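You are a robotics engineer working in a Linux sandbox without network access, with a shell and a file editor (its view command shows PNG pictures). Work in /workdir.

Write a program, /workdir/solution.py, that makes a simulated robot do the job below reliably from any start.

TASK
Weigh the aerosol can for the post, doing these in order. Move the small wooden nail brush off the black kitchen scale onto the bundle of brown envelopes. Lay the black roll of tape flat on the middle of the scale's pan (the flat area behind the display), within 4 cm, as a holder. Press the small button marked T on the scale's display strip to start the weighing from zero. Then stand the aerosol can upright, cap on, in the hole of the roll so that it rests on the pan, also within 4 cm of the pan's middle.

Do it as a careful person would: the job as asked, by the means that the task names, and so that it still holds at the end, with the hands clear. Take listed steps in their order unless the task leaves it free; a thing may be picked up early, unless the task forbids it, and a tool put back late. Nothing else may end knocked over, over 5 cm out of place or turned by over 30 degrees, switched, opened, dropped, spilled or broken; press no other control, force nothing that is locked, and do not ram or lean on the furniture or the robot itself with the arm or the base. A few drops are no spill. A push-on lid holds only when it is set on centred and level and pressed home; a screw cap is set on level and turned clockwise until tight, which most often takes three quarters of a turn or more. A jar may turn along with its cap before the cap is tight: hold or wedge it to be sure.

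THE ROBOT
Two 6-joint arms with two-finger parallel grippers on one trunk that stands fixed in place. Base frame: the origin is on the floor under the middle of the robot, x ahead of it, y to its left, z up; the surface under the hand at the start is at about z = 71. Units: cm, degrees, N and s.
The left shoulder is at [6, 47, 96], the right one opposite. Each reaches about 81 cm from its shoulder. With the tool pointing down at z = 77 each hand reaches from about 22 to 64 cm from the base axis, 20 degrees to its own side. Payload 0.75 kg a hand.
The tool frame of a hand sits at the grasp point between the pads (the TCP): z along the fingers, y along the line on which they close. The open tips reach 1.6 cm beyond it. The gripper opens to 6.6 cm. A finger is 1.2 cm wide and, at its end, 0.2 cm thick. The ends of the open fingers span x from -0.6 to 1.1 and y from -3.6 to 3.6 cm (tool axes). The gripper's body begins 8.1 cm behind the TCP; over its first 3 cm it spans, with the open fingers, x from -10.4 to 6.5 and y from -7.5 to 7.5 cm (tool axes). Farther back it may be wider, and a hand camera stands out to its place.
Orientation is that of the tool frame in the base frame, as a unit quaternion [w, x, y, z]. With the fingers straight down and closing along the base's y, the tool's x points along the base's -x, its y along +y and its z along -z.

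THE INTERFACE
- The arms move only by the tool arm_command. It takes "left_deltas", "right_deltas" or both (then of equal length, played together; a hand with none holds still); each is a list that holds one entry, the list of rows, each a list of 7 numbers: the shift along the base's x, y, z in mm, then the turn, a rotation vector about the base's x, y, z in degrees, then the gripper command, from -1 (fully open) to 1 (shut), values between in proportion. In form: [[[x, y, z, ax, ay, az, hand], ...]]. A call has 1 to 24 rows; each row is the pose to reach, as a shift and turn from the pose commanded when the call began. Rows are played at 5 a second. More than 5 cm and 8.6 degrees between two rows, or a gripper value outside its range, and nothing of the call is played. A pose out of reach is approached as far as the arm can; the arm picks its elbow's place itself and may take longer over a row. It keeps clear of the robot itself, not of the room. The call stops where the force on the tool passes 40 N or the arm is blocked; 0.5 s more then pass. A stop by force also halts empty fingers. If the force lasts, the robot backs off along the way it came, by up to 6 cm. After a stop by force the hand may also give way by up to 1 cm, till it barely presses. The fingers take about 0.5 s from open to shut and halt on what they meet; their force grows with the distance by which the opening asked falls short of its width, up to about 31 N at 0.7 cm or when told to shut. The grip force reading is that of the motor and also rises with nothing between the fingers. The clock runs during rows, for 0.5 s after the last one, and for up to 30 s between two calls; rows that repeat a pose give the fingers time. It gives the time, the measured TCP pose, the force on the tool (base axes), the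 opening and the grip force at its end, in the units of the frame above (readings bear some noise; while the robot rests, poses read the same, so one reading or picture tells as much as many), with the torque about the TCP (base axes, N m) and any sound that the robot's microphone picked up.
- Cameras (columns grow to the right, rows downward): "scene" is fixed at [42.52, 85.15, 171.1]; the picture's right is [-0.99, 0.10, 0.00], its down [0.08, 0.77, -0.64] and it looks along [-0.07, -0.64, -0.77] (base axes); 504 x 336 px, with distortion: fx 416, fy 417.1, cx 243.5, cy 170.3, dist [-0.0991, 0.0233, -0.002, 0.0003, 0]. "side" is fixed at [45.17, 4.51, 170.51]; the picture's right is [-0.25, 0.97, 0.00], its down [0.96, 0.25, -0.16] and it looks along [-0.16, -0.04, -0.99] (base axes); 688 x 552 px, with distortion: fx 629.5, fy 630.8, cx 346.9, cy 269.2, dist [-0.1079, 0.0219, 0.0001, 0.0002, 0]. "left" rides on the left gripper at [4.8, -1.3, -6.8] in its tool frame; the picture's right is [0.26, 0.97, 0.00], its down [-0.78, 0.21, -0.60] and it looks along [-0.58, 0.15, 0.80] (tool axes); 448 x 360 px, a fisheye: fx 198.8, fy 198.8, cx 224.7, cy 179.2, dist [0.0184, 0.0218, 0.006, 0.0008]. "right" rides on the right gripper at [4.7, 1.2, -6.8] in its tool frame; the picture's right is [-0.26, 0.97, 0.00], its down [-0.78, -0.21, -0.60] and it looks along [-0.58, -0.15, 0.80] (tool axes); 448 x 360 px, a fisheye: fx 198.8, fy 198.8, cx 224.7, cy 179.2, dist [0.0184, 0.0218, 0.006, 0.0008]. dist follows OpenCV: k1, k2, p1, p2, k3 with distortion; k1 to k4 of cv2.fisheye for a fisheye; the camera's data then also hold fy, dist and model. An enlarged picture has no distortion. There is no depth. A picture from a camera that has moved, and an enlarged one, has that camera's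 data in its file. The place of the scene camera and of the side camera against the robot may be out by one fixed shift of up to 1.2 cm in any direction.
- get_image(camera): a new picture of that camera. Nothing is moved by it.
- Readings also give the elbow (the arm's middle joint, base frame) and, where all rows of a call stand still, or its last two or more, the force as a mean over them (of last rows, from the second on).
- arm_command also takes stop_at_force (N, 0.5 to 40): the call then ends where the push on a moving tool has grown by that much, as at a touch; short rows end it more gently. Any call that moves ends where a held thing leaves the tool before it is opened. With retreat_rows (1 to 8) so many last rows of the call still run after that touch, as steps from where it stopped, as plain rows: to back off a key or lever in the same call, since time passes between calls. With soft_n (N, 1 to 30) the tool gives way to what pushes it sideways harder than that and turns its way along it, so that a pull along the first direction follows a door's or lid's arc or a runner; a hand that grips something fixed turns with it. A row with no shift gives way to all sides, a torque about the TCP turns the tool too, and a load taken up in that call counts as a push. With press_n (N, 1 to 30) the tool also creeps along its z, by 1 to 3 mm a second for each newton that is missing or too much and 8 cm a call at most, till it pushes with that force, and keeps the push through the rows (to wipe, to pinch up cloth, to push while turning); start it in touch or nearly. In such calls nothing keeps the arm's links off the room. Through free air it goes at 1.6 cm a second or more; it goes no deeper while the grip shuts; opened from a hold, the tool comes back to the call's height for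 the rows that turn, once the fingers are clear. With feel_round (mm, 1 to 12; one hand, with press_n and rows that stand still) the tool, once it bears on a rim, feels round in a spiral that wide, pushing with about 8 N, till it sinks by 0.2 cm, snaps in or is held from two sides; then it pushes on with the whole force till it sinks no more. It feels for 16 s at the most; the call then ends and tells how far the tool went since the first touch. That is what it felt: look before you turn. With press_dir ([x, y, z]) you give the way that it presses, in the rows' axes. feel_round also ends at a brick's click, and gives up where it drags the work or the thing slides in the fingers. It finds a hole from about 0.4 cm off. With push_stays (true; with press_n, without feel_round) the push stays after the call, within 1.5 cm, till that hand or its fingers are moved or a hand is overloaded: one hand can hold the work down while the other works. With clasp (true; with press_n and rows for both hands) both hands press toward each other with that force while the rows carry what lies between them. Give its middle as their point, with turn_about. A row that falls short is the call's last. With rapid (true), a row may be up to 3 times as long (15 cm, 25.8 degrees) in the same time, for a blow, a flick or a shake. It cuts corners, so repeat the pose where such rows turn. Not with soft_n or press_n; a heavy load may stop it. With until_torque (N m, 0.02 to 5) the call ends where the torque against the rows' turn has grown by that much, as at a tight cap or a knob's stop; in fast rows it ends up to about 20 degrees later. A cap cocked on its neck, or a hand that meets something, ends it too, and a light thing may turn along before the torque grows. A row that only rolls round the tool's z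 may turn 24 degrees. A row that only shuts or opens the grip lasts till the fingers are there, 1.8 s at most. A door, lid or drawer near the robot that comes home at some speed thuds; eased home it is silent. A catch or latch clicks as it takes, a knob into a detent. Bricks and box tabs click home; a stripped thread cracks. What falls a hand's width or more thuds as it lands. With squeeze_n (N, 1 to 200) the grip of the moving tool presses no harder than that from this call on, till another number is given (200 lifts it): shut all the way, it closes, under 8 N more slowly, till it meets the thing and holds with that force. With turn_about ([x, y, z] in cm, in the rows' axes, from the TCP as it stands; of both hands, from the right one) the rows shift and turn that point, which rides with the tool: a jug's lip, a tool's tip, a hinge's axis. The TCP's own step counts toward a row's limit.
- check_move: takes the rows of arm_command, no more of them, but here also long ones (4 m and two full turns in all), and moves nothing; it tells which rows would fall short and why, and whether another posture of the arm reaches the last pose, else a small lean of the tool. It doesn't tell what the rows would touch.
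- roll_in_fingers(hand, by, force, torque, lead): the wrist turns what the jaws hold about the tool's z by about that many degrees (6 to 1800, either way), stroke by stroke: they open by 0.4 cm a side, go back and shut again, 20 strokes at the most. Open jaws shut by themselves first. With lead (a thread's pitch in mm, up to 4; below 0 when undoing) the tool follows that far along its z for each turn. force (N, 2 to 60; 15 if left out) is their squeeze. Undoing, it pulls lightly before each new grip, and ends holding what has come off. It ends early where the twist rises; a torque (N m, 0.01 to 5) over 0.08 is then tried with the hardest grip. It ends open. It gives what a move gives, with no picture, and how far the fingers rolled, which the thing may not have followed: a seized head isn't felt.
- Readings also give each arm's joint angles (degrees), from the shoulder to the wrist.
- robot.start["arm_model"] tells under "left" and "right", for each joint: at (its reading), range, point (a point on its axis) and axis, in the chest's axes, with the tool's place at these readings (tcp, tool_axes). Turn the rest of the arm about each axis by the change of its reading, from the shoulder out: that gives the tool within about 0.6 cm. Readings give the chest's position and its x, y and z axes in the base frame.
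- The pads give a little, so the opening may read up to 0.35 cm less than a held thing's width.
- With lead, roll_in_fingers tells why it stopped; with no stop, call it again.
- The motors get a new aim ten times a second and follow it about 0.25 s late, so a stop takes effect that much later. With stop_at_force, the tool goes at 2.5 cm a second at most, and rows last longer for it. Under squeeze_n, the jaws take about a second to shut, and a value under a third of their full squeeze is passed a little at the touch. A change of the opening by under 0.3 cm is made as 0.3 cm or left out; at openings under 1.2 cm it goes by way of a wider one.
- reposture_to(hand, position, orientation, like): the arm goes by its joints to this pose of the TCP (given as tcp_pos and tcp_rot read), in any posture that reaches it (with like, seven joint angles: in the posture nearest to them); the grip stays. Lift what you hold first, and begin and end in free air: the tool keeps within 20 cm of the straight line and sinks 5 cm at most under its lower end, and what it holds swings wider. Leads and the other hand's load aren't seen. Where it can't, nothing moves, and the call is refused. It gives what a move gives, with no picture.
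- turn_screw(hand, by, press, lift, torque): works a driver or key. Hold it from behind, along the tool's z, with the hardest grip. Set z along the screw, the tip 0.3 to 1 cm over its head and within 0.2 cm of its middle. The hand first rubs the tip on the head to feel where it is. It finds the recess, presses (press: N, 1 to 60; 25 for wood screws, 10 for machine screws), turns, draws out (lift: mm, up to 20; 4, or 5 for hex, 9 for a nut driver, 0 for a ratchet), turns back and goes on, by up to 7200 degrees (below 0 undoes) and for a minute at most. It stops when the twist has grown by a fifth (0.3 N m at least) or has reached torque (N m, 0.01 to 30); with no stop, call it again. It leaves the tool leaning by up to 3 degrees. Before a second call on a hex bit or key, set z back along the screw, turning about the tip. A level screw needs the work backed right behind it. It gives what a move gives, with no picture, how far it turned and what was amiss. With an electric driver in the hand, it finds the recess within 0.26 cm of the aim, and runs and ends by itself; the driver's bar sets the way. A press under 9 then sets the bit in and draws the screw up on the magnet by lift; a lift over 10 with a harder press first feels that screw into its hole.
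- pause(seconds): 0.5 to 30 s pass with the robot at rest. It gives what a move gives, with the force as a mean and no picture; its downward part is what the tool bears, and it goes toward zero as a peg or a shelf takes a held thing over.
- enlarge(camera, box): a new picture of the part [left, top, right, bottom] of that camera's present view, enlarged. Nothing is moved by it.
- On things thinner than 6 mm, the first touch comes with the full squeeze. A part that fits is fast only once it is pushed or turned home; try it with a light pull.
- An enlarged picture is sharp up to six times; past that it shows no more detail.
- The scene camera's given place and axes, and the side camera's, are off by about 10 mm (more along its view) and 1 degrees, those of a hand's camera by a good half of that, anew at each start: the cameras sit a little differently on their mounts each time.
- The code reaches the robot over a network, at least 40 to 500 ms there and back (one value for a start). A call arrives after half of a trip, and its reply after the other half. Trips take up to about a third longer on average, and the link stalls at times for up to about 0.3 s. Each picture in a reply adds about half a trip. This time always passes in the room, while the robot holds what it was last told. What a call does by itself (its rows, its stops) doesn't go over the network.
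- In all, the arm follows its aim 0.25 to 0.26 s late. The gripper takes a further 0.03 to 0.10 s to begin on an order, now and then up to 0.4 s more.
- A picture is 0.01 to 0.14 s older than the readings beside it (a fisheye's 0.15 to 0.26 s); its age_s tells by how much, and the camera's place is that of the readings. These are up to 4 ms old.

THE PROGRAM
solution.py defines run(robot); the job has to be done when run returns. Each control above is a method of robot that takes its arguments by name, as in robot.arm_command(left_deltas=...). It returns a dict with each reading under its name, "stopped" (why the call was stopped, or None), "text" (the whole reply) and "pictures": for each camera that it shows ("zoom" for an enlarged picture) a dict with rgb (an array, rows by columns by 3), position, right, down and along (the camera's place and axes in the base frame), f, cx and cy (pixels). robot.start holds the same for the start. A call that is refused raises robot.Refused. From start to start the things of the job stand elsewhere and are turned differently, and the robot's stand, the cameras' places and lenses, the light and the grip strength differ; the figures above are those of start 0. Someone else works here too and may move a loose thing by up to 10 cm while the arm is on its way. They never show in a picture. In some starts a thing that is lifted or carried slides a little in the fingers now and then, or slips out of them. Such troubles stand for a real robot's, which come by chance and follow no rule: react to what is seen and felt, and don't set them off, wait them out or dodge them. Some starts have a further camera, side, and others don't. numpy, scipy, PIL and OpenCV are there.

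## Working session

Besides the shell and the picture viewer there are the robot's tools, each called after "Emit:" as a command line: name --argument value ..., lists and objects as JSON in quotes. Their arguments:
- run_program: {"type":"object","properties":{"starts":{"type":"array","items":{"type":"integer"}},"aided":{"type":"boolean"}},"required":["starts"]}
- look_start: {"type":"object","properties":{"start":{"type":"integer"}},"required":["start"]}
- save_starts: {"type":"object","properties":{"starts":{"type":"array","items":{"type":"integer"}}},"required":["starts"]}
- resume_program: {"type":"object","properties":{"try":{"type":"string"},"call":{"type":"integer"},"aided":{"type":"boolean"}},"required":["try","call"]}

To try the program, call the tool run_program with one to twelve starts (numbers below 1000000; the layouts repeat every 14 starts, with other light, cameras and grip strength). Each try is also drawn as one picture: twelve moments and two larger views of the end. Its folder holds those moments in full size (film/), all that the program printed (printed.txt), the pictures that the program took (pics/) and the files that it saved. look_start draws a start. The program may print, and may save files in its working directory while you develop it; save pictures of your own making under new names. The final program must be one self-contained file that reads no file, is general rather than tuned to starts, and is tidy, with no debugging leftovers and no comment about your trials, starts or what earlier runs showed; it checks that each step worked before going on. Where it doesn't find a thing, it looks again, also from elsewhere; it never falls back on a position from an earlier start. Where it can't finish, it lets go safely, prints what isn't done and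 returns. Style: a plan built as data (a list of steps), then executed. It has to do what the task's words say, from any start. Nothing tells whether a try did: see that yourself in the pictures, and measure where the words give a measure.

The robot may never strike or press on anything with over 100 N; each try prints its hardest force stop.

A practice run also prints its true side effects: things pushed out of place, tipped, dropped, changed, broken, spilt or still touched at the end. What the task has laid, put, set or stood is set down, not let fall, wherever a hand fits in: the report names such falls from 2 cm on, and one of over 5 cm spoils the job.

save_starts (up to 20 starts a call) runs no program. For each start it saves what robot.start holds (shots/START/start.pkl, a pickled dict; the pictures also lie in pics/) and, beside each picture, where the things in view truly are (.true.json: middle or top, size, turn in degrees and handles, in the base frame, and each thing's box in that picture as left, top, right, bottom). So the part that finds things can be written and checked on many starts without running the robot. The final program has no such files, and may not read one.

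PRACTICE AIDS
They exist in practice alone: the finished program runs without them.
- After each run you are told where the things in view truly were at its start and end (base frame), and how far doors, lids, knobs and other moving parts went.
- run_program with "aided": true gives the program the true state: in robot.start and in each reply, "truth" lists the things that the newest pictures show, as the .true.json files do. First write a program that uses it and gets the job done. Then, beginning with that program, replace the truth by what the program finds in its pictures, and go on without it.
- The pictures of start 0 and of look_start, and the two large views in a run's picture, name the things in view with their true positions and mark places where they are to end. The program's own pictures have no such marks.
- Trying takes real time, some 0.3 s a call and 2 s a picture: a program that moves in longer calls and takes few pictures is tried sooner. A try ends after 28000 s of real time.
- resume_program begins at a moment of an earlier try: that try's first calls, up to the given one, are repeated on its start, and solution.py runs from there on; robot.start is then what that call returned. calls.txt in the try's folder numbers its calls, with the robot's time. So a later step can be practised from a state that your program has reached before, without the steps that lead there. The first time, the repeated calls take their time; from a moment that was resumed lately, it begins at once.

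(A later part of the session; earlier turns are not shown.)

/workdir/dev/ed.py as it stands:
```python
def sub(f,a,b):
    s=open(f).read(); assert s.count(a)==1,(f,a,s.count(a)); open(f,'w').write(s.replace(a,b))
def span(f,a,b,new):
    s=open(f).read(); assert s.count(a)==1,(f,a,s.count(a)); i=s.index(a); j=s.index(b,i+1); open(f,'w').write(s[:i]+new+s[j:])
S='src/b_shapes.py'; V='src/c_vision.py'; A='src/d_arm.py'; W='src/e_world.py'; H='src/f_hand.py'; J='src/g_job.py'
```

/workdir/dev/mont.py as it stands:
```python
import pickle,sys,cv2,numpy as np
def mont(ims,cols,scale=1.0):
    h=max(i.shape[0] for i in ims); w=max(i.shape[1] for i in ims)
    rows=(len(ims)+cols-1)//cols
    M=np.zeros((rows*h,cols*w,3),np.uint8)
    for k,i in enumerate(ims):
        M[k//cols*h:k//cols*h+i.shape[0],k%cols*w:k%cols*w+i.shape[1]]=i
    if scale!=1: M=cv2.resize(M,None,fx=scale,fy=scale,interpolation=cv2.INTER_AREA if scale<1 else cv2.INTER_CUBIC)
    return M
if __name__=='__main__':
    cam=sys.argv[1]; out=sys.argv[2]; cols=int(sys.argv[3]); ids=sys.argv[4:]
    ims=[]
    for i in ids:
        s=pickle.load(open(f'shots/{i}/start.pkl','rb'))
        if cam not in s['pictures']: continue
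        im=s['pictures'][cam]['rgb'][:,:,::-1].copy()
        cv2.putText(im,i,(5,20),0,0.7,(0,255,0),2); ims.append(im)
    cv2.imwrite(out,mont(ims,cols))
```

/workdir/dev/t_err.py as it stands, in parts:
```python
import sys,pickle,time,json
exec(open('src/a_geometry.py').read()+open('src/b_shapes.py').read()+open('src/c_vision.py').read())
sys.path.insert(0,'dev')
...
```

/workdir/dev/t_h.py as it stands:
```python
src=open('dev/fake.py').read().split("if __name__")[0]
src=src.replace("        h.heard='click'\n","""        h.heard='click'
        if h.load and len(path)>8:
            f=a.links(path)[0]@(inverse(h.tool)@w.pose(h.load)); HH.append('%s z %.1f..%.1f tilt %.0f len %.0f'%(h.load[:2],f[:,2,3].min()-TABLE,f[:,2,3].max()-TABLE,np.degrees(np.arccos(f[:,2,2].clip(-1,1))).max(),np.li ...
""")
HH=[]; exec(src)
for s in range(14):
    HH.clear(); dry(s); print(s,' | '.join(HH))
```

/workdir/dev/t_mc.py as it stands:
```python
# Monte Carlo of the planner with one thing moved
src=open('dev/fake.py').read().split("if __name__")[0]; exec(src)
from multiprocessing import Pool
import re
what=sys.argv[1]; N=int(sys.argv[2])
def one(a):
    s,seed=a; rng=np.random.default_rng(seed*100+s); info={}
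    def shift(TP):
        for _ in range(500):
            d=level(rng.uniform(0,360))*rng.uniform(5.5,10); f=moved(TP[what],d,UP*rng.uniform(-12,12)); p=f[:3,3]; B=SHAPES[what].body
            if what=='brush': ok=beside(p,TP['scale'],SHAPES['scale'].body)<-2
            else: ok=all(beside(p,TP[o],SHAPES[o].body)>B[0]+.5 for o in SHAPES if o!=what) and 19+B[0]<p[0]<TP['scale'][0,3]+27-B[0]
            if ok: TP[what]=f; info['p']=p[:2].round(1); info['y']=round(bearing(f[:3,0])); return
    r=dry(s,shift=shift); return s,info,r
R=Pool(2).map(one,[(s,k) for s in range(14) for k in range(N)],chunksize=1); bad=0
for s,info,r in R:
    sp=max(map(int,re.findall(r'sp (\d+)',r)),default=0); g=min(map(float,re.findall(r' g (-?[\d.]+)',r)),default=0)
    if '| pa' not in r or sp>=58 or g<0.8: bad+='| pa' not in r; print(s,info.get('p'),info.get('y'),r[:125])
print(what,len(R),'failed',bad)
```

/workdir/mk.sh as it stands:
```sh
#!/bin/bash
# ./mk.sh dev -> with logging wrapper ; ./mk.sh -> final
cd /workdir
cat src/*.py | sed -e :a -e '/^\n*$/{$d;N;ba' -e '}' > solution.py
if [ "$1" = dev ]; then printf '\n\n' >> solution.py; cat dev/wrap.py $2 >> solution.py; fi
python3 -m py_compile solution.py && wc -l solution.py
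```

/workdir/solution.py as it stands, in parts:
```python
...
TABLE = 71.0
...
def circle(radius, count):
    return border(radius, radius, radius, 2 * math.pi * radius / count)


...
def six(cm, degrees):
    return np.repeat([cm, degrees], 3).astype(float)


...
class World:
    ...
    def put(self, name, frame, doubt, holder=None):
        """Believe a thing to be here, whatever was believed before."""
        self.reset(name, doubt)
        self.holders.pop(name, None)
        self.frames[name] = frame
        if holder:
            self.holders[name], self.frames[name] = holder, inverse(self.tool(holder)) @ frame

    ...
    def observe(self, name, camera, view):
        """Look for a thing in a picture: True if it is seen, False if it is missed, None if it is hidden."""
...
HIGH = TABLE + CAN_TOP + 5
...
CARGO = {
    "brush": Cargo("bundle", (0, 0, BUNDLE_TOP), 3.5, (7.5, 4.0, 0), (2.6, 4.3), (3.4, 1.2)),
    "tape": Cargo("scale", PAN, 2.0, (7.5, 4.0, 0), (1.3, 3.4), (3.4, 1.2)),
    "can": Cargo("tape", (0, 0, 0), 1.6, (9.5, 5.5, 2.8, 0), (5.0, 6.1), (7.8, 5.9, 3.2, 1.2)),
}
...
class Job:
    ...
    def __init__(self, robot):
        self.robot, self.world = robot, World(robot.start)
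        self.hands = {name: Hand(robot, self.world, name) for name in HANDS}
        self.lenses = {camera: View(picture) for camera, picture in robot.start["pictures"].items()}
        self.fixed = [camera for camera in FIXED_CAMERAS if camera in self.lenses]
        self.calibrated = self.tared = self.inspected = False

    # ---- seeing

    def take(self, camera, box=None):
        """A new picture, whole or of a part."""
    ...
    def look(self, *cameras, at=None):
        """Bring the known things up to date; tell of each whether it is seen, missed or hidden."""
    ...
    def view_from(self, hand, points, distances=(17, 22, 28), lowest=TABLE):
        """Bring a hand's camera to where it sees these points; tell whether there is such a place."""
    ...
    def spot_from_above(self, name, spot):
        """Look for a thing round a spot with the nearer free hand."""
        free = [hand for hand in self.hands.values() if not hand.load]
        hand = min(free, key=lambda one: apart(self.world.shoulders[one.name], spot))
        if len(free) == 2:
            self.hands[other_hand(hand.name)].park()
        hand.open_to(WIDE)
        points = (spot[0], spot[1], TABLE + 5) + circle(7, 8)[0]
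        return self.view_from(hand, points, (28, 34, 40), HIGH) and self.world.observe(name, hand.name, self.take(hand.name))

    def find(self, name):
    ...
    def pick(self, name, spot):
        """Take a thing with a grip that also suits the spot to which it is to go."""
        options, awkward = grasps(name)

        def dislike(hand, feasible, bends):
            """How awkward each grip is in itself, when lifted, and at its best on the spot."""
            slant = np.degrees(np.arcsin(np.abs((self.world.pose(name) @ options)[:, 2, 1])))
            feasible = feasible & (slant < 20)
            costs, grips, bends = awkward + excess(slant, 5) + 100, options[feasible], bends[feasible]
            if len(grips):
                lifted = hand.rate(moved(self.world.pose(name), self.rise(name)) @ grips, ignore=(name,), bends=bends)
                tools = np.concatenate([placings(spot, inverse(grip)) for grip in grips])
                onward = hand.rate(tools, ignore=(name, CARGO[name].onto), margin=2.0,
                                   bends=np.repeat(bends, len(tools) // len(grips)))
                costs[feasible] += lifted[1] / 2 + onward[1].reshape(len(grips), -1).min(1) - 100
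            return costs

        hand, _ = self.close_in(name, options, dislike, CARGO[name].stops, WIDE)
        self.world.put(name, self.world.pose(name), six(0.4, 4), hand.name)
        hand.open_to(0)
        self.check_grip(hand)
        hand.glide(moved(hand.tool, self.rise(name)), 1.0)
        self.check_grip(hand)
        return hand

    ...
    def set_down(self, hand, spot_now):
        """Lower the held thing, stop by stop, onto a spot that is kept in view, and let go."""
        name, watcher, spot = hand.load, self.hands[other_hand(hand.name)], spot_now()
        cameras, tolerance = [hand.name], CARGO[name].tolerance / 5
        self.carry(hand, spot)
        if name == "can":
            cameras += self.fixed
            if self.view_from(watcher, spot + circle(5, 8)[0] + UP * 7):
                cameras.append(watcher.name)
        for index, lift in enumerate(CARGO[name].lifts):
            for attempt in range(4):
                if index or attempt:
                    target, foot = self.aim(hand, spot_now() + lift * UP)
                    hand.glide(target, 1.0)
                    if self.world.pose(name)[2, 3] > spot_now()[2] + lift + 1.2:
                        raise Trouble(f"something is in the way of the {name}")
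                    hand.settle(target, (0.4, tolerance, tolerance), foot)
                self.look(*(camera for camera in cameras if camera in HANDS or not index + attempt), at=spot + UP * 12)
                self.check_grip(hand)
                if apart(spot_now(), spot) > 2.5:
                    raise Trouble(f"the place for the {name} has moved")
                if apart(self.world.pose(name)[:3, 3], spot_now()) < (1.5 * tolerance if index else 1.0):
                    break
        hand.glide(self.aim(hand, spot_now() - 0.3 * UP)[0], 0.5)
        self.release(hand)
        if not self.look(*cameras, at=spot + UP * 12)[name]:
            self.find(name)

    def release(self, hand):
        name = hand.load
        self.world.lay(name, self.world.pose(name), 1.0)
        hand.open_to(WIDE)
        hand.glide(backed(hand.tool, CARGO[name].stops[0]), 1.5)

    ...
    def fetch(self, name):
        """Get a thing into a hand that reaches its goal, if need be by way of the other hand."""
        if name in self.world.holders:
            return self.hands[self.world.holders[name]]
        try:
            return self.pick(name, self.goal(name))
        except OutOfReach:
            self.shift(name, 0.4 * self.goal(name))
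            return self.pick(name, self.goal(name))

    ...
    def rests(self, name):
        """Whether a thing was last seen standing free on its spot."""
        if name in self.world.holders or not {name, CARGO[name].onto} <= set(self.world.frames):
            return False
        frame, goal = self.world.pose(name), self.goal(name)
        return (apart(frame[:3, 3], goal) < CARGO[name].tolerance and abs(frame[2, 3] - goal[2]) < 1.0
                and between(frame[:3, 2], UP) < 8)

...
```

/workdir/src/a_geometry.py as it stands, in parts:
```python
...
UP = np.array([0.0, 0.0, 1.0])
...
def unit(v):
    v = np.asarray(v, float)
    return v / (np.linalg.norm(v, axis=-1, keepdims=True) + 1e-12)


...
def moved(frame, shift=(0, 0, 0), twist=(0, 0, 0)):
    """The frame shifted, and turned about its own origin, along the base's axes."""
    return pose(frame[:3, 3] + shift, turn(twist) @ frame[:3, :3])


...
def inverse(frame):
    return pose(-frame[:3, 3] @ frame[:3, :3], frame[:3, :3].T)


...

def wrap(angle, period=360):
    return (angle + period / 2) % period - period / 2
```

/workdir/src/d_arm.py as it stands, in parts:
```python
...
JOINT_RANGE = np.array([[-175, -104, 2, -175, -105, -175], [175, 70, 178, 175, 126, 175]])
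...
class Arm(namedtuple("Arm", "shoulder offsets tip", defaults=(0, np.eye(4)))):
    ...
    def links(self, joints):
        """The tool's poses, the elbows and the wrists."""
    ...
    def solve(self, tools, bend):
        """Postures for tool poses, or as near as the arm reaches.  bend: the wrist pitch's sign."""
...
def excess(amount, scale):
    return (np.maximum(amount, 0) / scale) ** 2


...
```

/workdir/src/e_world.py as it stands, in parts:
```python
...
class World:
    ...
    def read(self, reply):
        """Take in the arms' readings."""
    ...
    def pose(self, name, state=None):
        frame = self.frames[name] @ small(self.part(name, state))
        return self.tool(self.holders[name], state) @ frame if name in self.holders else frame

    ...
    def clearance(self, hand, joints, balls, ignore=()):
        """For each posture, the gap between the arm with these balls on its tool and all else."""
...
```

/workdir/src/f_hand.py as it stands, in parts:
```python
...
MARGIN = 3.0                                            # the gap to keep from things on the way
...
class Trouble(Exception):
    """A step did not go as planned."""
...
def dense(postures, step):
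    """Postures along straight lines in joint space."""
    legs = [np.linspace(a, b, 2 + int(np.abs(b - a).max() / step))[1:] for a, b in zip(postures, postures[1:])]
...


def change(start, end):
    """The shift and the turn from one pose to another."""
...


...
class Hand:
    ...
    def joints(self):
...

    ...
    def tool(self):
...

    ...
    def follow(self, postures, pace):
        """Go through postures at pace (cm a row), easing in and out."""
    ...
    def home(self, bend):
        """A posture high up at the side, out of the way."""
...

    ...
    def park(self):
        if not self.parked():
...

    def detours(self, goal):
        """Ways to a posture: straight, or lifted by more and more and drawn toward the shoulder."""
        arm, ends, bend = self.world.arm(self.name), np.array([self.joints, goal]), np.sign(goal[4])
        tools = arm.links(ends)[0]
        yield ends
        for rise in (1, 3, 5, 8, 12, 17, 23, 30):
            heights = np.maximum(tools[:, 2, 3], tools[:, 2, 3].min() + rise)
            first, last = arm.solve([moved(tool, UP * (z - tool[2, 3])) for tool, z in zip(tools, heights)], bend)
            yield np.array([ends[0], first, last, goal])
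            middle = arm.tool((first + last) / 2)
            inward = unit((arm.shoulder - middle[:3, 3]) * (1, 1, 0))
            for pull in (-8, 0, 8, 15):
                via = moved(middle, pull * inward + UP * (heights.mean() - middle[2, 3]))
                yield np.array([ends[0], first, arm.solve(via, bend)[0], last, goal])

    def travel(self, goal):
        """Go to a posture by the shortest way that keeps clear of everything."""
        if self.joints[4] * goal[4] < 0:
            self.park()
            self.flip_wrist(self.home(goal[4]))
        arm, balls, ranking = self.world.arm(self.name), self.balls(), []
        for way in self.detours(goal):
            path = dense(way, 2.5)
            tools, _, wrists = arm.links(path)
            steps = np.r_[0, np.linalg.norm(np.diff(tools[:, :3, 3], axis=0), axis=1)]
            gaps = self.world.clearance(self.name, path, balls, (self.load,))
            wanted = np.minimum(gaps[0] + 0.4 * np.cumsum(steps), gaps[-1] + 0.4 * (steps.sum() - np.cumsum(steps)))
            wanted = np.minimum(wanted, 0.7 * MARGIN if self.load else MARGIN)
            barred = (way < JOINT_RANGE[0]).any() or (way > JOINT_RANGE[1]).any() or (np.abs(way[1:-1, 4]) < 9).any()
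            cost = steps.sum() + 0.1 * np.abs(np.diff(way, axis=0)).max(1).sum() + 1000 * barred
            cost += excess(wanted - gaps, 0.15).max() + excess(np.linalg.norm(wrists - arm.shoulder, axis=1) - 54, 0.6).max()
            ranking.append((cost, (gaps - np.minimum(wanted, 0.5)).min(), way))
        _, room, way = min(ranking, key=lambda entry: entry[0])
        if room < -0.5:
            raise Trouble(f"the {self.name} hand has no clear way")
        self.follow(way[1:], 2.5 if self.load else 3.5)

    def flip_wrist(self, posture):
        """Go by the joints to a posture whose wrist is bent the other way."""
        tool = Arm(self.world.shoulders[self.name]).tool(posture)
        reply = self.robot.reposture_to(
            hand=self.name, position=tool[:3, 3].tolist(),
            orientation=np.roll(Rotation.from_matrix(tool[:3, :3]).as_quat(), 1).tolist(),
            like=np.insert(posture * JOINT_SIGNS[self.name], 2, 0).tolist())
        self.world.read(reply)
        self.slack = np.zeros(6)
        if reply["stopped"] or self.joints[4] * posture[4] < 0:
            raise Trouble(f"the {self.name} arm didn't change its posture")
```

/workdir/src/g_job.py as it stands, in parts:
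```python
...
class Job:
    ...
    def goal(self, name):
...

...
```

```bash
cd /workdir && cat > /tmp/e1.py <<'EOF'
exec(open('dev/ed.py').read())
span(H,'    def detours(self, goal):','    def flip_wrist',"""    def detours(self, goal):
        \"\"\"Ways to a posture: direct, or lifted by more and more and bowed toward the shoulder.\"\"\"
        arm, ends, bend = self.world.arm(self.name), np.array([self.joints, goal]), np.sign(goal[4])
        tools = arm.links(ends)[0]
        yield ends
        for rise in (0, 1, 3, 5, 8, 12, 17, 23, 30):
            heights = np.maximum(tools[:, 2, 3], tools[:, 2, 3].min() + rise)
            raised = [moved(tool, UP * (z - tool[2, 3])) for tool, z in zip(tools, heights)]
            (first, last), (shift, twist) = arm.solve(raised, bend), change(*raised)
            yield np.array([ends[0], first, last, goal])
            middle = arm.tool((first + last) / 2)
            inward = unit((arm.shoulder - middle[:3, 3]) * (1, 1, 0))
            for pull in (-8, 0, 8, 15):
                via = moved(middle, pull * inward + UP * (heights.mean() - middle[2, 3]))
                yield np.array([ends[0], first, arm.solve(via, bend)[0], last, goal])
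                if self.load:
                    bow = [moved(raised[0], share * shift + math.sin(math.pi * share) * pull * inward, share * twist)
                           for share in np.linspace(0, 1, 7)]
                    yield np.array([ends[0], *arm.solve(bow, bend), goal])

    def rate_way(self, way, balls):
        \"\"\"How long, cramped or awkward a way is, and by how much it keeps the least gap that it has to.\"\"\"
        arm, path = self.world.arm(self.name), dense(way, 2.5)
        tools, _, wrists = arm.links(path)
        gone = np.cumsum(np.r_[0, np.linalg.norm(np.diff(tools[:, :3, 3], axis=0), axis=1)])
        gaps = self.world.clearance(self.name, path, balls, (self.load,))
        wanted = np.minimum(gaps[0] + 0.4 * gone, gaps[-1] + 0.4 * (gone[-1] - gone))
        wanted = np.minimum(wanted, 0.7 * MARGIN if self.load else MARGIN)
        barred = (way < JOINT_RANGE[0]).any() or (way > JOINT_RANGE[1]).any() or (np.abs(way[1:-1, 4]) < 9).any()
        cost = gone[-1] + 0.1 * np.abs(np.diff(way, axis=0)).max(1).sum() + excess(wanted - gaps, 0.15).max()
        cost += excess(np.linalg.norm(wrists - arm.shoulder, axis=1) - 54, 0.6).max() + 1000 * barred
        if self.load:       # a load is best carried low and level
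            things = tools @ inverse(self.tool) @ self.world.pose(self.load)
            cost += 2 * things[:, 2, 3].max() + 200 * (1 - things[:, 2, 2]).max()
        return cost, (gaps - np.minimum(wanted, 0.5)).min()

    def travel(self, goal):
        \"\"\"Go to a posture by the best way that keeps clear of everything.\"\"\"
        if self.joints[4] * goal[4] < 0:
            self.park()
            self.flip_wrist(self.home(goal[4]))
        balls = self.balls()
        _, room, way = min(((*self.rate_way(way, balls), way) for way in self.detours(goal)), key=lambda one: one[0])
        if room < -0.5:
            raise Trouble(f"the {self.name} hand has no clear way")
        self.follow(way[1:], 2.5 if self.load else 3.5)

""")
EOF
python3 /tmp/e1.py && time python3 dev/t_h.py
```

```text
0 br z 4.8..4.8 tilt 0 len 23 | ta z 5.2..5.2 tilt 0 len 31 | ca z 9.6..9.6 tilt 0 len 21
1 br z 4.8..4.8 tilt 0 len 32 | ta z 5.2..5.2 tilt 0 len 34 | ca z 9.6..9.6 tilt 0 len 25
2 br z 4.8..4.8 tilt 1 len 28 | ta z 5.2..5.2 tilt 0 len 30 | ca z 9.6..9.6 tilt 0 len 27
3 br z 4.6..4.8 tilt 1 len 27 | ta z 4.5..5.2 tilt 3 len 30 | ca z 9.6..9.6 tilt 0 len 28
4 br z 4.8..4.8 tilt 0 len 23 | ta z 5.1..5.2 tilt 1 len 23 | ca z 9.6..9.6 tilt 0 len 25
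5 br z 4.7..4.8 tilt 0 len 41 | ta z 5.2..5.2 tilt 0 len 19 | ca z 9.6..9.6 tilt 0 len 26
6 br z 4.8..4.8 tilt 0 len 25 | ta z 4.8..5.2 tilt 2 len 22 | ca z 9.6..9.6 tilt 0 len 29
7 br z 4.8..4.8 tilt 0 len 25 | ta z 5.2..5.2 tilt 0 len 21 | ca z 9.6..9.6 tilt 0 len 26
8 br z 4.8..4.8 tilt 0 len 22 | ta z 5.2..5.2 tilt 0 len 34 | ca z 9.6..9.6 tilt 0 len 28
9 br z 4.7..4.8 tilt 0 len 22 | ta z 5.2..5.3 tilt 1 len 20 | ca z 9.6..9.6 tilt 0 len 26
10 br z 4.8..4.8 tilt 0 len 21 | ta z 5.1..5.2 tilt 1 len 28 | ca z 9.6..9.6 tilt 0 len 17
11 br z 4.7..4.8 tilt 0 len 32 | ta z 5.2..5.2 tilt 0 len 26 | ca z 9.6..9.6 tilt 0 len 19
12 br z 4.8..4.8 tilt 0 len 32 | ta z 5.2..5.2 tilt 0 len 31 | ca z 9.6..9.6 tilt 0 len 24
13 br z 4.8..4.8 tilt 0 len 34 | ta z 4.6..5.2 tilt 3 len 26 | ca z 9.6..9.6 tilt 0 len 26
real	0m31.778s
user	0m31.776s
sys	0m0.172s
```

```bash
cd /workdir && cat > /tmp/e2.py <<'EOF'
exec(open('dev/ed.py').read())
sub(J,"""        self.calibrated = self.tared = self.inspected = False
""","""        self.calibrated = self.tared = self.inspected = False
        self.placed = set()     # the things that were set down, not let fall, where they are
""")
sub(J,"""        self.world.put(name, self.world.pose(name), six(0.4, 4), hand.name)
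""","""        self.placed.discard(name)
        self.world.put(name, self.world.pose(name), six(0.4, 4), hand.name)
""")
sub(J,"""        self.release(hand)
        if not self.look(*cameras""","""        self.placed.add(name)
        self.release(hand)
        if not self.look(*cameras""")
sub(J,"""        \"\"\"Whether a thing was last seen standing free on its spot.\"\"\"
        if name in self.world.holders or not {name, CARGO[name].onto} <= set(self.world.frames):
""","""        \"\"\"Whether a thing was set down, and last seen standing on its spot.\"\"\"
        if name not in self.placed or not {name, CARGO[name].onto} <= set(self.world.frames):
""")
sub(J,"""            self.shift(name, 0.4 * self.goal(name))
""","""            self.shift(name, 0.4 * self.goal(name))     # close before the robot, where both hands reach
""")
sub(J,"""        points = (spot[0], spot[1], TABLE + 5) + circle(7, 8)[0]
        return self.view_from(hand, points, (28, 34, 40), HIGH) and self.world.observe(name, hand.name, self.take(hand.name))
""","""        if not self.view_from(hand, (spot[0], spot[1], TABLE + 5) + circle(7, 8)[0], (28, 34, 40), HIGH):
            return False
        return self.world.observe(name, hand.name, self.take(hand.name))
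""")
EOF
python3 /tmp/e2.py && ./mk.sh && awk 'length>120{print FILENAME": "FNR": "length}' solution.py; cat > dev/unused.py <<'EOF'
import ast,re,collections
src=open('solution.py').read(); tree=ast.parse(src)
words=collections.Counter()
for n in ast.walk(tree):
    if isinstance(n,ast.Name) and isinstance(n.ctx,ast.Load): words[n.id]+=1
    if isinstance(n,ast.Attribute) and isinstance(n.ctx,ast.Load): words[n.attr]+=1
for n in ast.walk(tree):
    if isinstance(n,(ast.FunctionDef,ast.ClassDef)) and not words[n.name] and not n.name.startswith('__'): print('unused def',n.name)
for n in tree.body:
    if isinstance(n,ast.Assign):
        for t in ast.walk(n.targets[0]):
            if isinstance(t,ast.Name) and not words[t.id]: print('unused const',t.id)
for f in ast.walk(tree):
    if isinstance(f,ast.FunctionDef):
        loads={n.id for n in ast.walk(f) if isinstance(n,ast.Name) and isinstance(n.ctx,ast.Load)}
        for n in ast.walk(f):
            if isinstance(n,ast.Name) and isinstance(n.ctx,ast.Store) and n.id not in loads and n.id!='_': print('unused local',f.name,n.id)
            if isinstance(n,ast.Attribute) and isinstance(n.ctx,ast.Store) and not words[n.attr]: print('unused attr',f.name,n.attr)
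        for a in f.args.args:
            if a.arg not in loads and a.arg!='self': print('unused arg',f.name,a.arg)
EOF
python3 dev/unused.py; for w in brush tape can; do python3 dev/t_mc.py $w 3 2>&1 | tail -3; done
```

```text
1514 solution.py
unused def wrap
unused def run
unused local search_flat score
unused local search_flat score
unused local search_flat score
10 [47.6  0.9] 44 | br g 2.3 sp 58 p 74 | ta g 2.3 sp 54 p 60 | ta g 4.8 sp 52 p 0 | ca g 1.9 sp 49 p 16 | pa g 9.7 sp 39 p 0 
11 [42.6 -5.1] 20 | br g 2.8 sp 58 p 49 | ta g 2.9 sp 54 p 78 | ta g 4.2 sp 53 p 0 | ca g 1.9 sp 51 p 16 | pa g 10.2 sp 51 p 0 
brush 42 failed 0
tape 42 failed 0
8 [ 41.9 -18.7] -4 | br g 2.8 sp 52 p 60 | ta g 2.6 sp 58 p 78 | ta g 2.7 sp 53 p 0 | ca g 1.9 sp 51 p 16 | pa g 8.7 sp 42 p 0 
can 42 failed 0
```

```bash
cd /workdir && python3 - <<'EOF'
exec(open('dev/ed.py').read())
sub('src/a_geometry.py','''def wrap(angle, period=360):
    return (angle + period / 2) % period - period / 2


''','')
EOF
grep -n "[^_.a-z]wrap(" dev/*.py | head; tail -5 src/a_geometry.py; ./mk.sh dev
```

```text
dev/moves.py:10:            if k in last and np.linalg.norm(c-last[k][0])>0.7 and not (k in held or last[k][2]) and c[2]<last[k][0][2]+.3: out.append(f"{k}@{p['t']:.0f}s p{i} {(c-last[k][0]).round(1)} {wrap(y-last[k][1]):.0f}deg")
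def apart(a, b):
    """The horizontal distance of two points."""
    return math.hypot(a[0] - b[0], a[1] - b[1])


1588 solution.py
```

Emit:
run_program --starts '[3]' --aided true

```text
start 3: the program ran to its end; ended at 240 s after 155 calls; force stops 0; side effects: none; picture: runs/024_start3/film.png
truly, at the start (base frame, cm): nail brush middle [47.3, 6.7, 74.5], turned 18.0 degrees; bundle of envelopes middle [60.0, 30.1, 71.7], turned 178.0 degrees; duct tape middle [39.5, -22.8, 73.4], turned 126.0 degrees; kitchen scale pan top [48.8, 5.0, 72.8], turned -90.0 degrees; kitchen scale tare button middle [38.4, -0.5, 72.9], slid to -0.0 (shut 0.0, open 0.2); air freshener can middle [62.7, -19.8, 80.7], turned -17.0 degrees; lid middle [62.7, -19.8, 90.0], turned -17.0 degrees; kitchen scale middle [47.0, 5.0, 71.9], turned -90.0 degrees
truly, at the end (base frame, cm): nail brush middle [60.2, 30.0, 74.1], turned 19.0 degrees; bundle of envelopes middle [60.1, 30.1, 71.7], turned 178.0 degrees; duct tape middle [49.0, 4.5, 75.2], turned 41.0 degrees; kitchen scale pan top [48.8, 5.0, 72.8], turned -90.0 degrees; kitchen scale tare button middle [38.4, -0.5, 72.9], slid to -0.0 (shut 0.0, open 0.2); air freshener can middle [49.0, 4.7, 82.5], turned 5.0 degrees; lid middle [49.0, 4.7, 91.8], turned 5.0 degrees
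truly, parts that move: kitchen scale tare button slides from 0 (shut) to 2 (open) mm: -0 at the start, -0 to 2 on the way, -0 at the end; shoe box lid turns from 0 (shut) to 165 (open) degrees: -0 at the start, -0 to -0 on the way, -0 at the end; front short carton flap turns from 0 (shut) to 160 (open) degrees: -0 at the start, -0 to -0 on the way, -0 at the end; right long carton flap turns from 0 (shut) to 160 (open) degrees: 0 at the start, 0 to 0 on the way, 0 at the end; left long carton flap turns from 0 (shut) to 160 (open) degrees: 0 at the start, 0 to 0 on the way, 0 at the end
Trouble: the left hand was stopped in row 9 (left hand): the held thing left the tool; the commanded pose is now the measured one
t 238.9 cpu 33 calls 155 pics 85 troubles 1
```

```bash
cd /workdir && echo "def wrap(angle, period=360): return (angle + period / 2) % period - period / 2" > /tmp/w.py && cat dev/lib.py && grep -v "^ *[0-9.]*   p\|grip" runs/024_start3/log.txt | cut -c1-170 | sed -n 1,75p
```

```text
import sys,pickle,time,json,glob,os
exec(''.join(open(f).read() for f in sorted(glob.glob('/workdir/src/*.py'))))
sys.path.insert(0,'/workdir/dev')
from mont import mont
np.set_printoptions(precision=2,suppress=True,linewidth=200)
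NAMES={'scale':'kitchen scale','bundle':'bundle of envelopes','brush':'nail brush','tape':'duct tape','can':'air freshener can'}
def truth_poses(T):
    if isinstance(T,list): T={t['name']:t for t in T}
    return {k:flat_pose(*T[n]['centre'][:2],T[n]['foot_top_z'][0],T[n]['yaw']) for k,n in NAMES.items() if n in T}
def rtool(st,h):
    q=st[h+'_tcp_rot']; return pose(st[h+'_tcp_pos'],Rotation.from_quat(list(q[1:])+list(q[:1])).as_matrix())
def rq(st,h): return np.array(st[h+'_joint angles'])[[0,1,3,4,5,6]]*((-1,1,1,-1,1,-1) if h=='left' else 1)
def bright(rgb): return (255*(np.asarray(rgb,float)[:,:,::-1]/255.)**0.7).astype(np.uint8).copy()
def load(run):
    return pickle.load(open(f'/workdir/runs/{run}/pics.pkl','rb'))
def restore(p):
    """world as it was when picture p was taken, and the view"""
    w=World.__new__(World); w.__dict__.update(pickle.loads(p['world'])); v=View(p['pic']); cam=p['cam']
    v.pose=w.eye(cam,v)
    if cam in HANDS: mask_fingers(v,w.tool(cam),w.openings[cam])
    return w,v
   0.0 ==== prepare
   1.9 #1 left at [ 29.74  17.79 103.9 ] miss [ 0.   -0.   -0.15] dq [ 0.   0.4 -0.1  0.   0.3 -0. ] sl [ 0 -1  1 -1 -1  1] q [-51   4  89   0  88 -51] F [11.7, -15.3, 5.
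   5.0 #2 left at [ 26.55  41.03 103.83] miss [-0.45  0.03 -0.17] dq [ 1.9  0.1  0.1 -2.4  1.3  2.2] sl [ 1 -1  1 -1 -1  1] q [-14 -37 128  -2  76   2] F [10.4, -3.7, 7.8
  10.9 mount left [ 5.28 -1.81 -6.38]
  13.6 #9 right at [ 30.71 -15.4  104.62] miss [-0.09 -0.01 -0.02] dq [ 0.1  0.   0.  -0.   0.2  0.1] sl [ 0 -1  1  1 -1 -1] q [52  9 82  0 91 52] F [12.3, 16.1, 6.3] op 
  16.8 #10 right at [ 26.69 -41.07 103.91] miss [-0.31 -0.07 -0.09] dq [-1.5  0.6 -0.4  1.7  1.6 -1.8] sl [-1 -1  1  1 -1 -1] q [ 14 -36 127   2  76  -2] F [9.6, 4.4, 6.5
  21.9 mount right [ 4.02  1.7  -6.69]
  21.9    put scale [48.14  5.62 71.  ] 
  21.9    put bundle [60.08 30.16 71.  ] 
  21.9    put can [ 62.27 -20.24  71.  ] 
  21.9    put tape [ 40.1  -23.58  71.  ] 
  21.9    put brush [46.79  6.92 72.8 ] 
  21.9 ==== move brush
  21.9 == pick brush
  21.9 == close_in brush
  21.9 == survey
  33.0 #23 left at [43.93  5.49 81.47] miss [ 0.18  0.32 -0.46] dq [-0.5  1.3 -0.8  2.4  1.6 -0.5] sl [-1  1 -1  1  1 -1] q [-58  48  68  37  63 -92] F [-10.6, 20.2, 3.1]
  33.0    put brush [43.57  1.37 72.8 ] 
  33.0 == survey
  39.8 #29 left at [40.68  2.11 82.4 ] miss [ 0.03 -0.03  0.08] dq [-0.   0.1 -0.5 -0.2  0.6 -0.3] sl [ 1 -1  1 -1 -1  1] q [-58  40  77  22  48 -86] F [11.6, -21.2, -5.5
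  44.5 #33 left at [41.78  2.04 79.02] miss [-0.3   0.28 -0.12] dq [-0.1 -0.4  0.9  0.  -0.  -0.8] sl [ 1  1 -1  1 -1  1] q [-56  45  75  22  45 -85] F [-11.3, 16.8, 5.3]
  46.3 #34 left at [42.09  1.79 79.04] miss [ 0.06 -0.01 -0.07] dq [ 0.1 -0.   0.2 -0.1 -0.6  0.8] sl [ 1  1 -1  1 -1  1] q [-56  45  75  22  45 -84] F [-9.9, 13.5, 4.1] 
  49.0 #36 left at [43.54  1.27 75.4 ] miss [-0.05 -0.04 -0.09] dq [-0.1  0.1 -0.   0.  -0.   0.1] sl [ 1  1 -1  1 -1 -1] q [-56  52  70  23  43 -85] F [-12.0, 17.3, 6.0]
  49.0    put brush [43.57  1.29 72.87] left
  54.3 #39 STOP stopped in row 9 (left hand): the held thing left the tool; the commanded pose is now the measured one
  54.3 TROUBLE the left hand was stopped in row 9 (left hand): the held thing left the tool; the commanded pose is now the measured one
  54.3 == recover
  57.1 == release left
  57.1    put brush [43.87  1.   72.8 ] 
  61.4 #42 left at [41.02  1.73 85.2 ] miss [ 0.15 -0.11 -0.28] dq [-0.   0.6 -0.5  0.4  0.  -0.1] sl [-1 -1  1 -1  1  1] q [-58  38  75  22  51 -84] F [13.5, -18.6, -5.7
  61.4 == find brush
  61.4 ==== move brush
  61.4 == pick brush
  61.4 == close_in brush
  61.4 == survey
  65.8 #46 left at [40.74  1.76 82.21] miss [-0.19  0.1  -0.05] dq [-0.  -0.1  0.2 -0.5  0.2  0.3] sl [ 1  1  1 -1 -1  1] q [-57  40  77  20  46 -79] F [1.4, -4.8, 6.0] o
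  70.1 #50 left at [42.06  1.42 78.78] miss [-0.16  0.29 -0.31] dq [ 0.1 -0.   0.6 -0.1 -0.   0.2] sl [ 1  1 -1  1 -1 -1] q [-56  46  74  22  44 -79] F [-11.1, 16.0, 5.4]
  71.9 #51 left at [42.22  1.13 78.98] miss [ 0.04 -0.06 -0.04] dq [ 0.   0.1 -0.   0.  -0.2 -0.1] sl [-1  1 -1 -1  1 -1] q [-56  46  74  22  44 -79] F [-6.6, 9.3, 3.8] o
  74.8 #53 left at [43.6   0.75 75.55] miss [-0.1   0.17  0.11] dq [ 0.  -0.6  1.   0.3 -0.6 -0.2] sl [ 1  1 -1  1 -1  1] q [-56  52  70  22  42 -79] F [-12.6, 17.9, 6.5]
  74.8    put brush [43.72  0.6  72.81] left
  79.5 #56 left at [43.74  0.44 78.59] miss [ 0.04 -0.11 -0.12] dq [ 0.   0.4 -0.5 -0.2  0.1 -0.1] sl [ 1 -1 -1 -1  1  1] q [-55  49  69  21  45 -78] F [-0.6, -0.9, -10.5
  79.5 == survey
  79.5 == set_down left
  86.6 #60 left at [59.79 29.28 78.69] miss [-0.34 -0.35  0.18] dq [-0.3 -0.5  0.4 -0.8  0.3  0.1] sl [ 1  1 -1 -1  1  1] q [-20  43  79   8  41 -44] F [-19.8, 6.1, 2.2] 
  89.5 #62 left at [59.8  29.77 76.27] miss [-0.12  0.1   0.03] dq [ 0.1 -0.3  0.4 -0.2 -0.2  0.3] sl [-1  1  1  1 -1 -1] q [-20  46  80  12  37 -47] F [4.7, -1.5, 5.3] o
  92.5 #64 left at [60.17 29.64 75.23] miss [0.28 0.02 0.47] dq [ 0.1 -0.4 -0.   0.1 -0.3  0.1] sl [-1  1 -1  1 -1 -1] q [-20  48  79  14  36 -49] F [-21.0, 7.8, 9.1] op 
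  92.5 == release left
  92.5    put brush [60.37 29.55 72.4 ] 
  97.7 #66 left at [57.64 29.58 81.89] miss [ 0.07 -0.01 -0.29] dq [ 0.   0.4 -0.2 -0.1 -0.1  0.1] sl [-1 -1  1 -1  1  1] q [-21  36  85  13  41 -48] F [17.6, -6.4, -6.6]
  97.7 ==== move tape
  97.7 == pick tape
  97.7 == close_in tape
  97.7 == survey
 104.2 #70 left at [ 27.1   40.82 104.04] miss [ 0.13 -0.12  0.25] dq [ 0.7  1.2 -1.3 -1.   1.4  0.4] sl [ 1 -1  1 -1  1  1] q [-15 -36 126   0  77   0] F [11.2, -5.0, 6.
 109.3 #71 right at [ 45.27 -24.71  80.11] miss [-0.14 -0.14 -0.23] dq [-0.7  1.8 -1.8  0.7  3.2  0.5] sl [ 1  1 -1  1  1 -1] q [  14   40   90   40   67 -123] F [-17.6, 
 109.3    put brush [60.54 29.9  72.4 ] 
 109.3    put brush [60.57 29.58 72.4 ] 
 113.5 #75 right at [ 44.51 -22.78  77.63] miss [ 0.14 -0.12  0.11] dq [-0.2 -0.1 -0.1 -0.   0.1 -0.2] sl [ 1  1  1  1 -1 -1] q [  18   41   92   40   60 -124] F [3.5, -0
 116.1 #77 right at [ 43.21 -20.55  74.3 ] miss [-0.06  0.01  0.01] dq [ 0.1 -0.1  0.1 -0.1 -0.1 -0.1] sl [ 1  1 -1  1 -1 -1] q [  21   45   92   43   56 -125] F [-8.6, -
 116.1    put tape [ 39.17 -23.13  71.03] right
 121.0 #80 right at [ 43.22 -20.46  79.11] miss [-0.1   0.04 -0.32] dq [ 0.2  0.5 -0.3 -0.4  0.1  0.1] sl [ 1 -1  1 -1  1  1] q [  22   39   93   40   60 -121] F [12.6, 4
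 121.0 == survey
 121.0 == set_down right
 130.2 #85 right at [51.56  0.49 78.51] miss [ 0.13 -0.39 -0.95] dq [ 0.2  2.2 -3.6 -0.5  4.8 -1.1] sl [ 1  1 -1 -1  1  1] q [ 51  56  58 -24  35  35] F [-14.6, -21.2, 2.
 132.9 #87 right at [51.29  0.97 77.21] miss [-0.07  0.09 -0.03] dq [ 0.1  0.   0.1 -0.3 -0.3  0.2] sl [-1  1  1 -1 -1  1] q [ 51  56  62 -26  28  39] F [4.5, 6.7, 0.4] o
 135.6 #89 right at [51.39  0.74 75.93] miss [ 0.02 -0.14  0.19] dq [-0.  -0.4  0.4 -0.3  0.1  0.5] sl [-1  1 -1 -1 -1  1] q [ 51  58  61 -26  28  40] F [-15.1, -17.1, 6.
 135.6 == release right
 135.6    put tape [48.61  4.46 72.8 ] 
 140.1 #91 right at [47.89 -1.07 82.54] miss [0.3  0.28 0.47] dq [ 0.   0.1 -0.8 -0.4  0.2  0.3] sl [ 1 -1  1 -1  1  1] q [ 52  43  77 -30  27  45] F [14.2, 17.2, -6.4] o
 140.1 ==== tare
 140.1 == close_in scale
 140.1 == survey
 146.5 #96 right at [36.99 -1.89 82.27] miss [0.22 0.11 0.39] dq [-0.2 -0.3 -0.1  0.1 -0.2 -0.1] sl [ 1 -1  1  1  1 -1] q [58 39 78 -6 49 20] F [9.3, 13.3, -6.0] op 0.0
 151.1 #100 right at [37.32 -1.56 77.23] miss [-0.23 -0.17 -0.31] dq [ 0.   0.   0.6  0.2 -0.3 -0. ] sl [-1  1 -1 -1 -1  1] q [57 46 76 -6 45 20] F [-12.3, -17.4, 4.1] op
 153.4 #102 right at [37.63 -1.26 75.7 ] miss [-0.19 -0.12 -0.05] dq [ 0.1 -0.2  0.4  0.2  0.1 -0.2] sl [-1  1 -1 -1 -1  1] q [57 48 74 -6 45 20] F [-9.8, -15.2, 4.6] op 
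```

View /workdir/runs/024_start3/film.png

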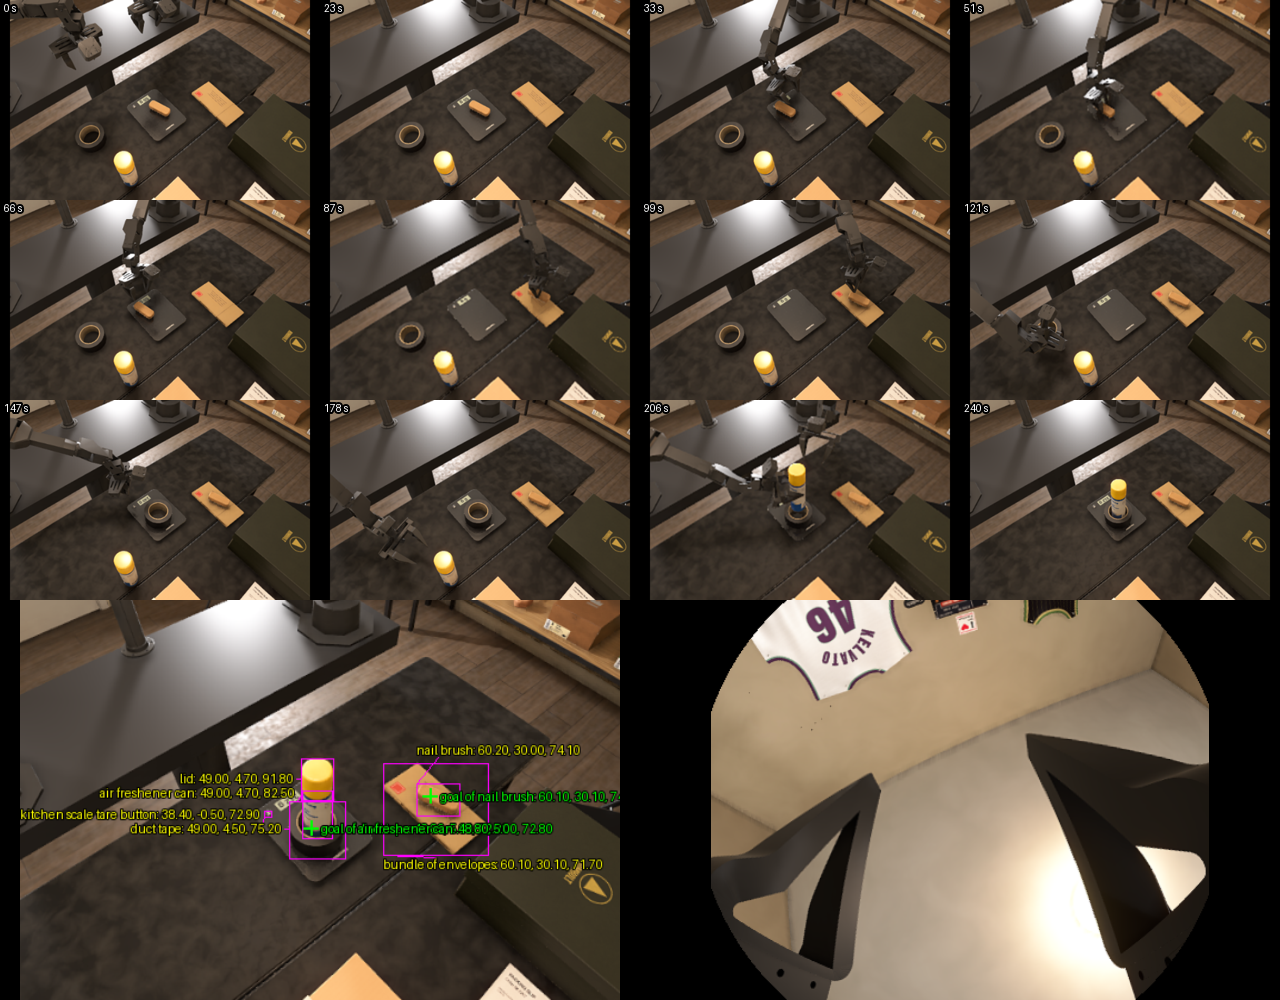

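```bash
cd /workdir && cat /tmp/w.py >> dev/lib.py && ./mk.sh && python3 dev/unused.py; grep -n "truth\|open(\|pickle" solution.py; md5sum solution.py
```

```text
1510 solution.py
unused def run
unused local search_flat score
unused local search_flat score
unused local search_flat score
c989f19a7edd50515270103c50aeaba3  solution.py
```

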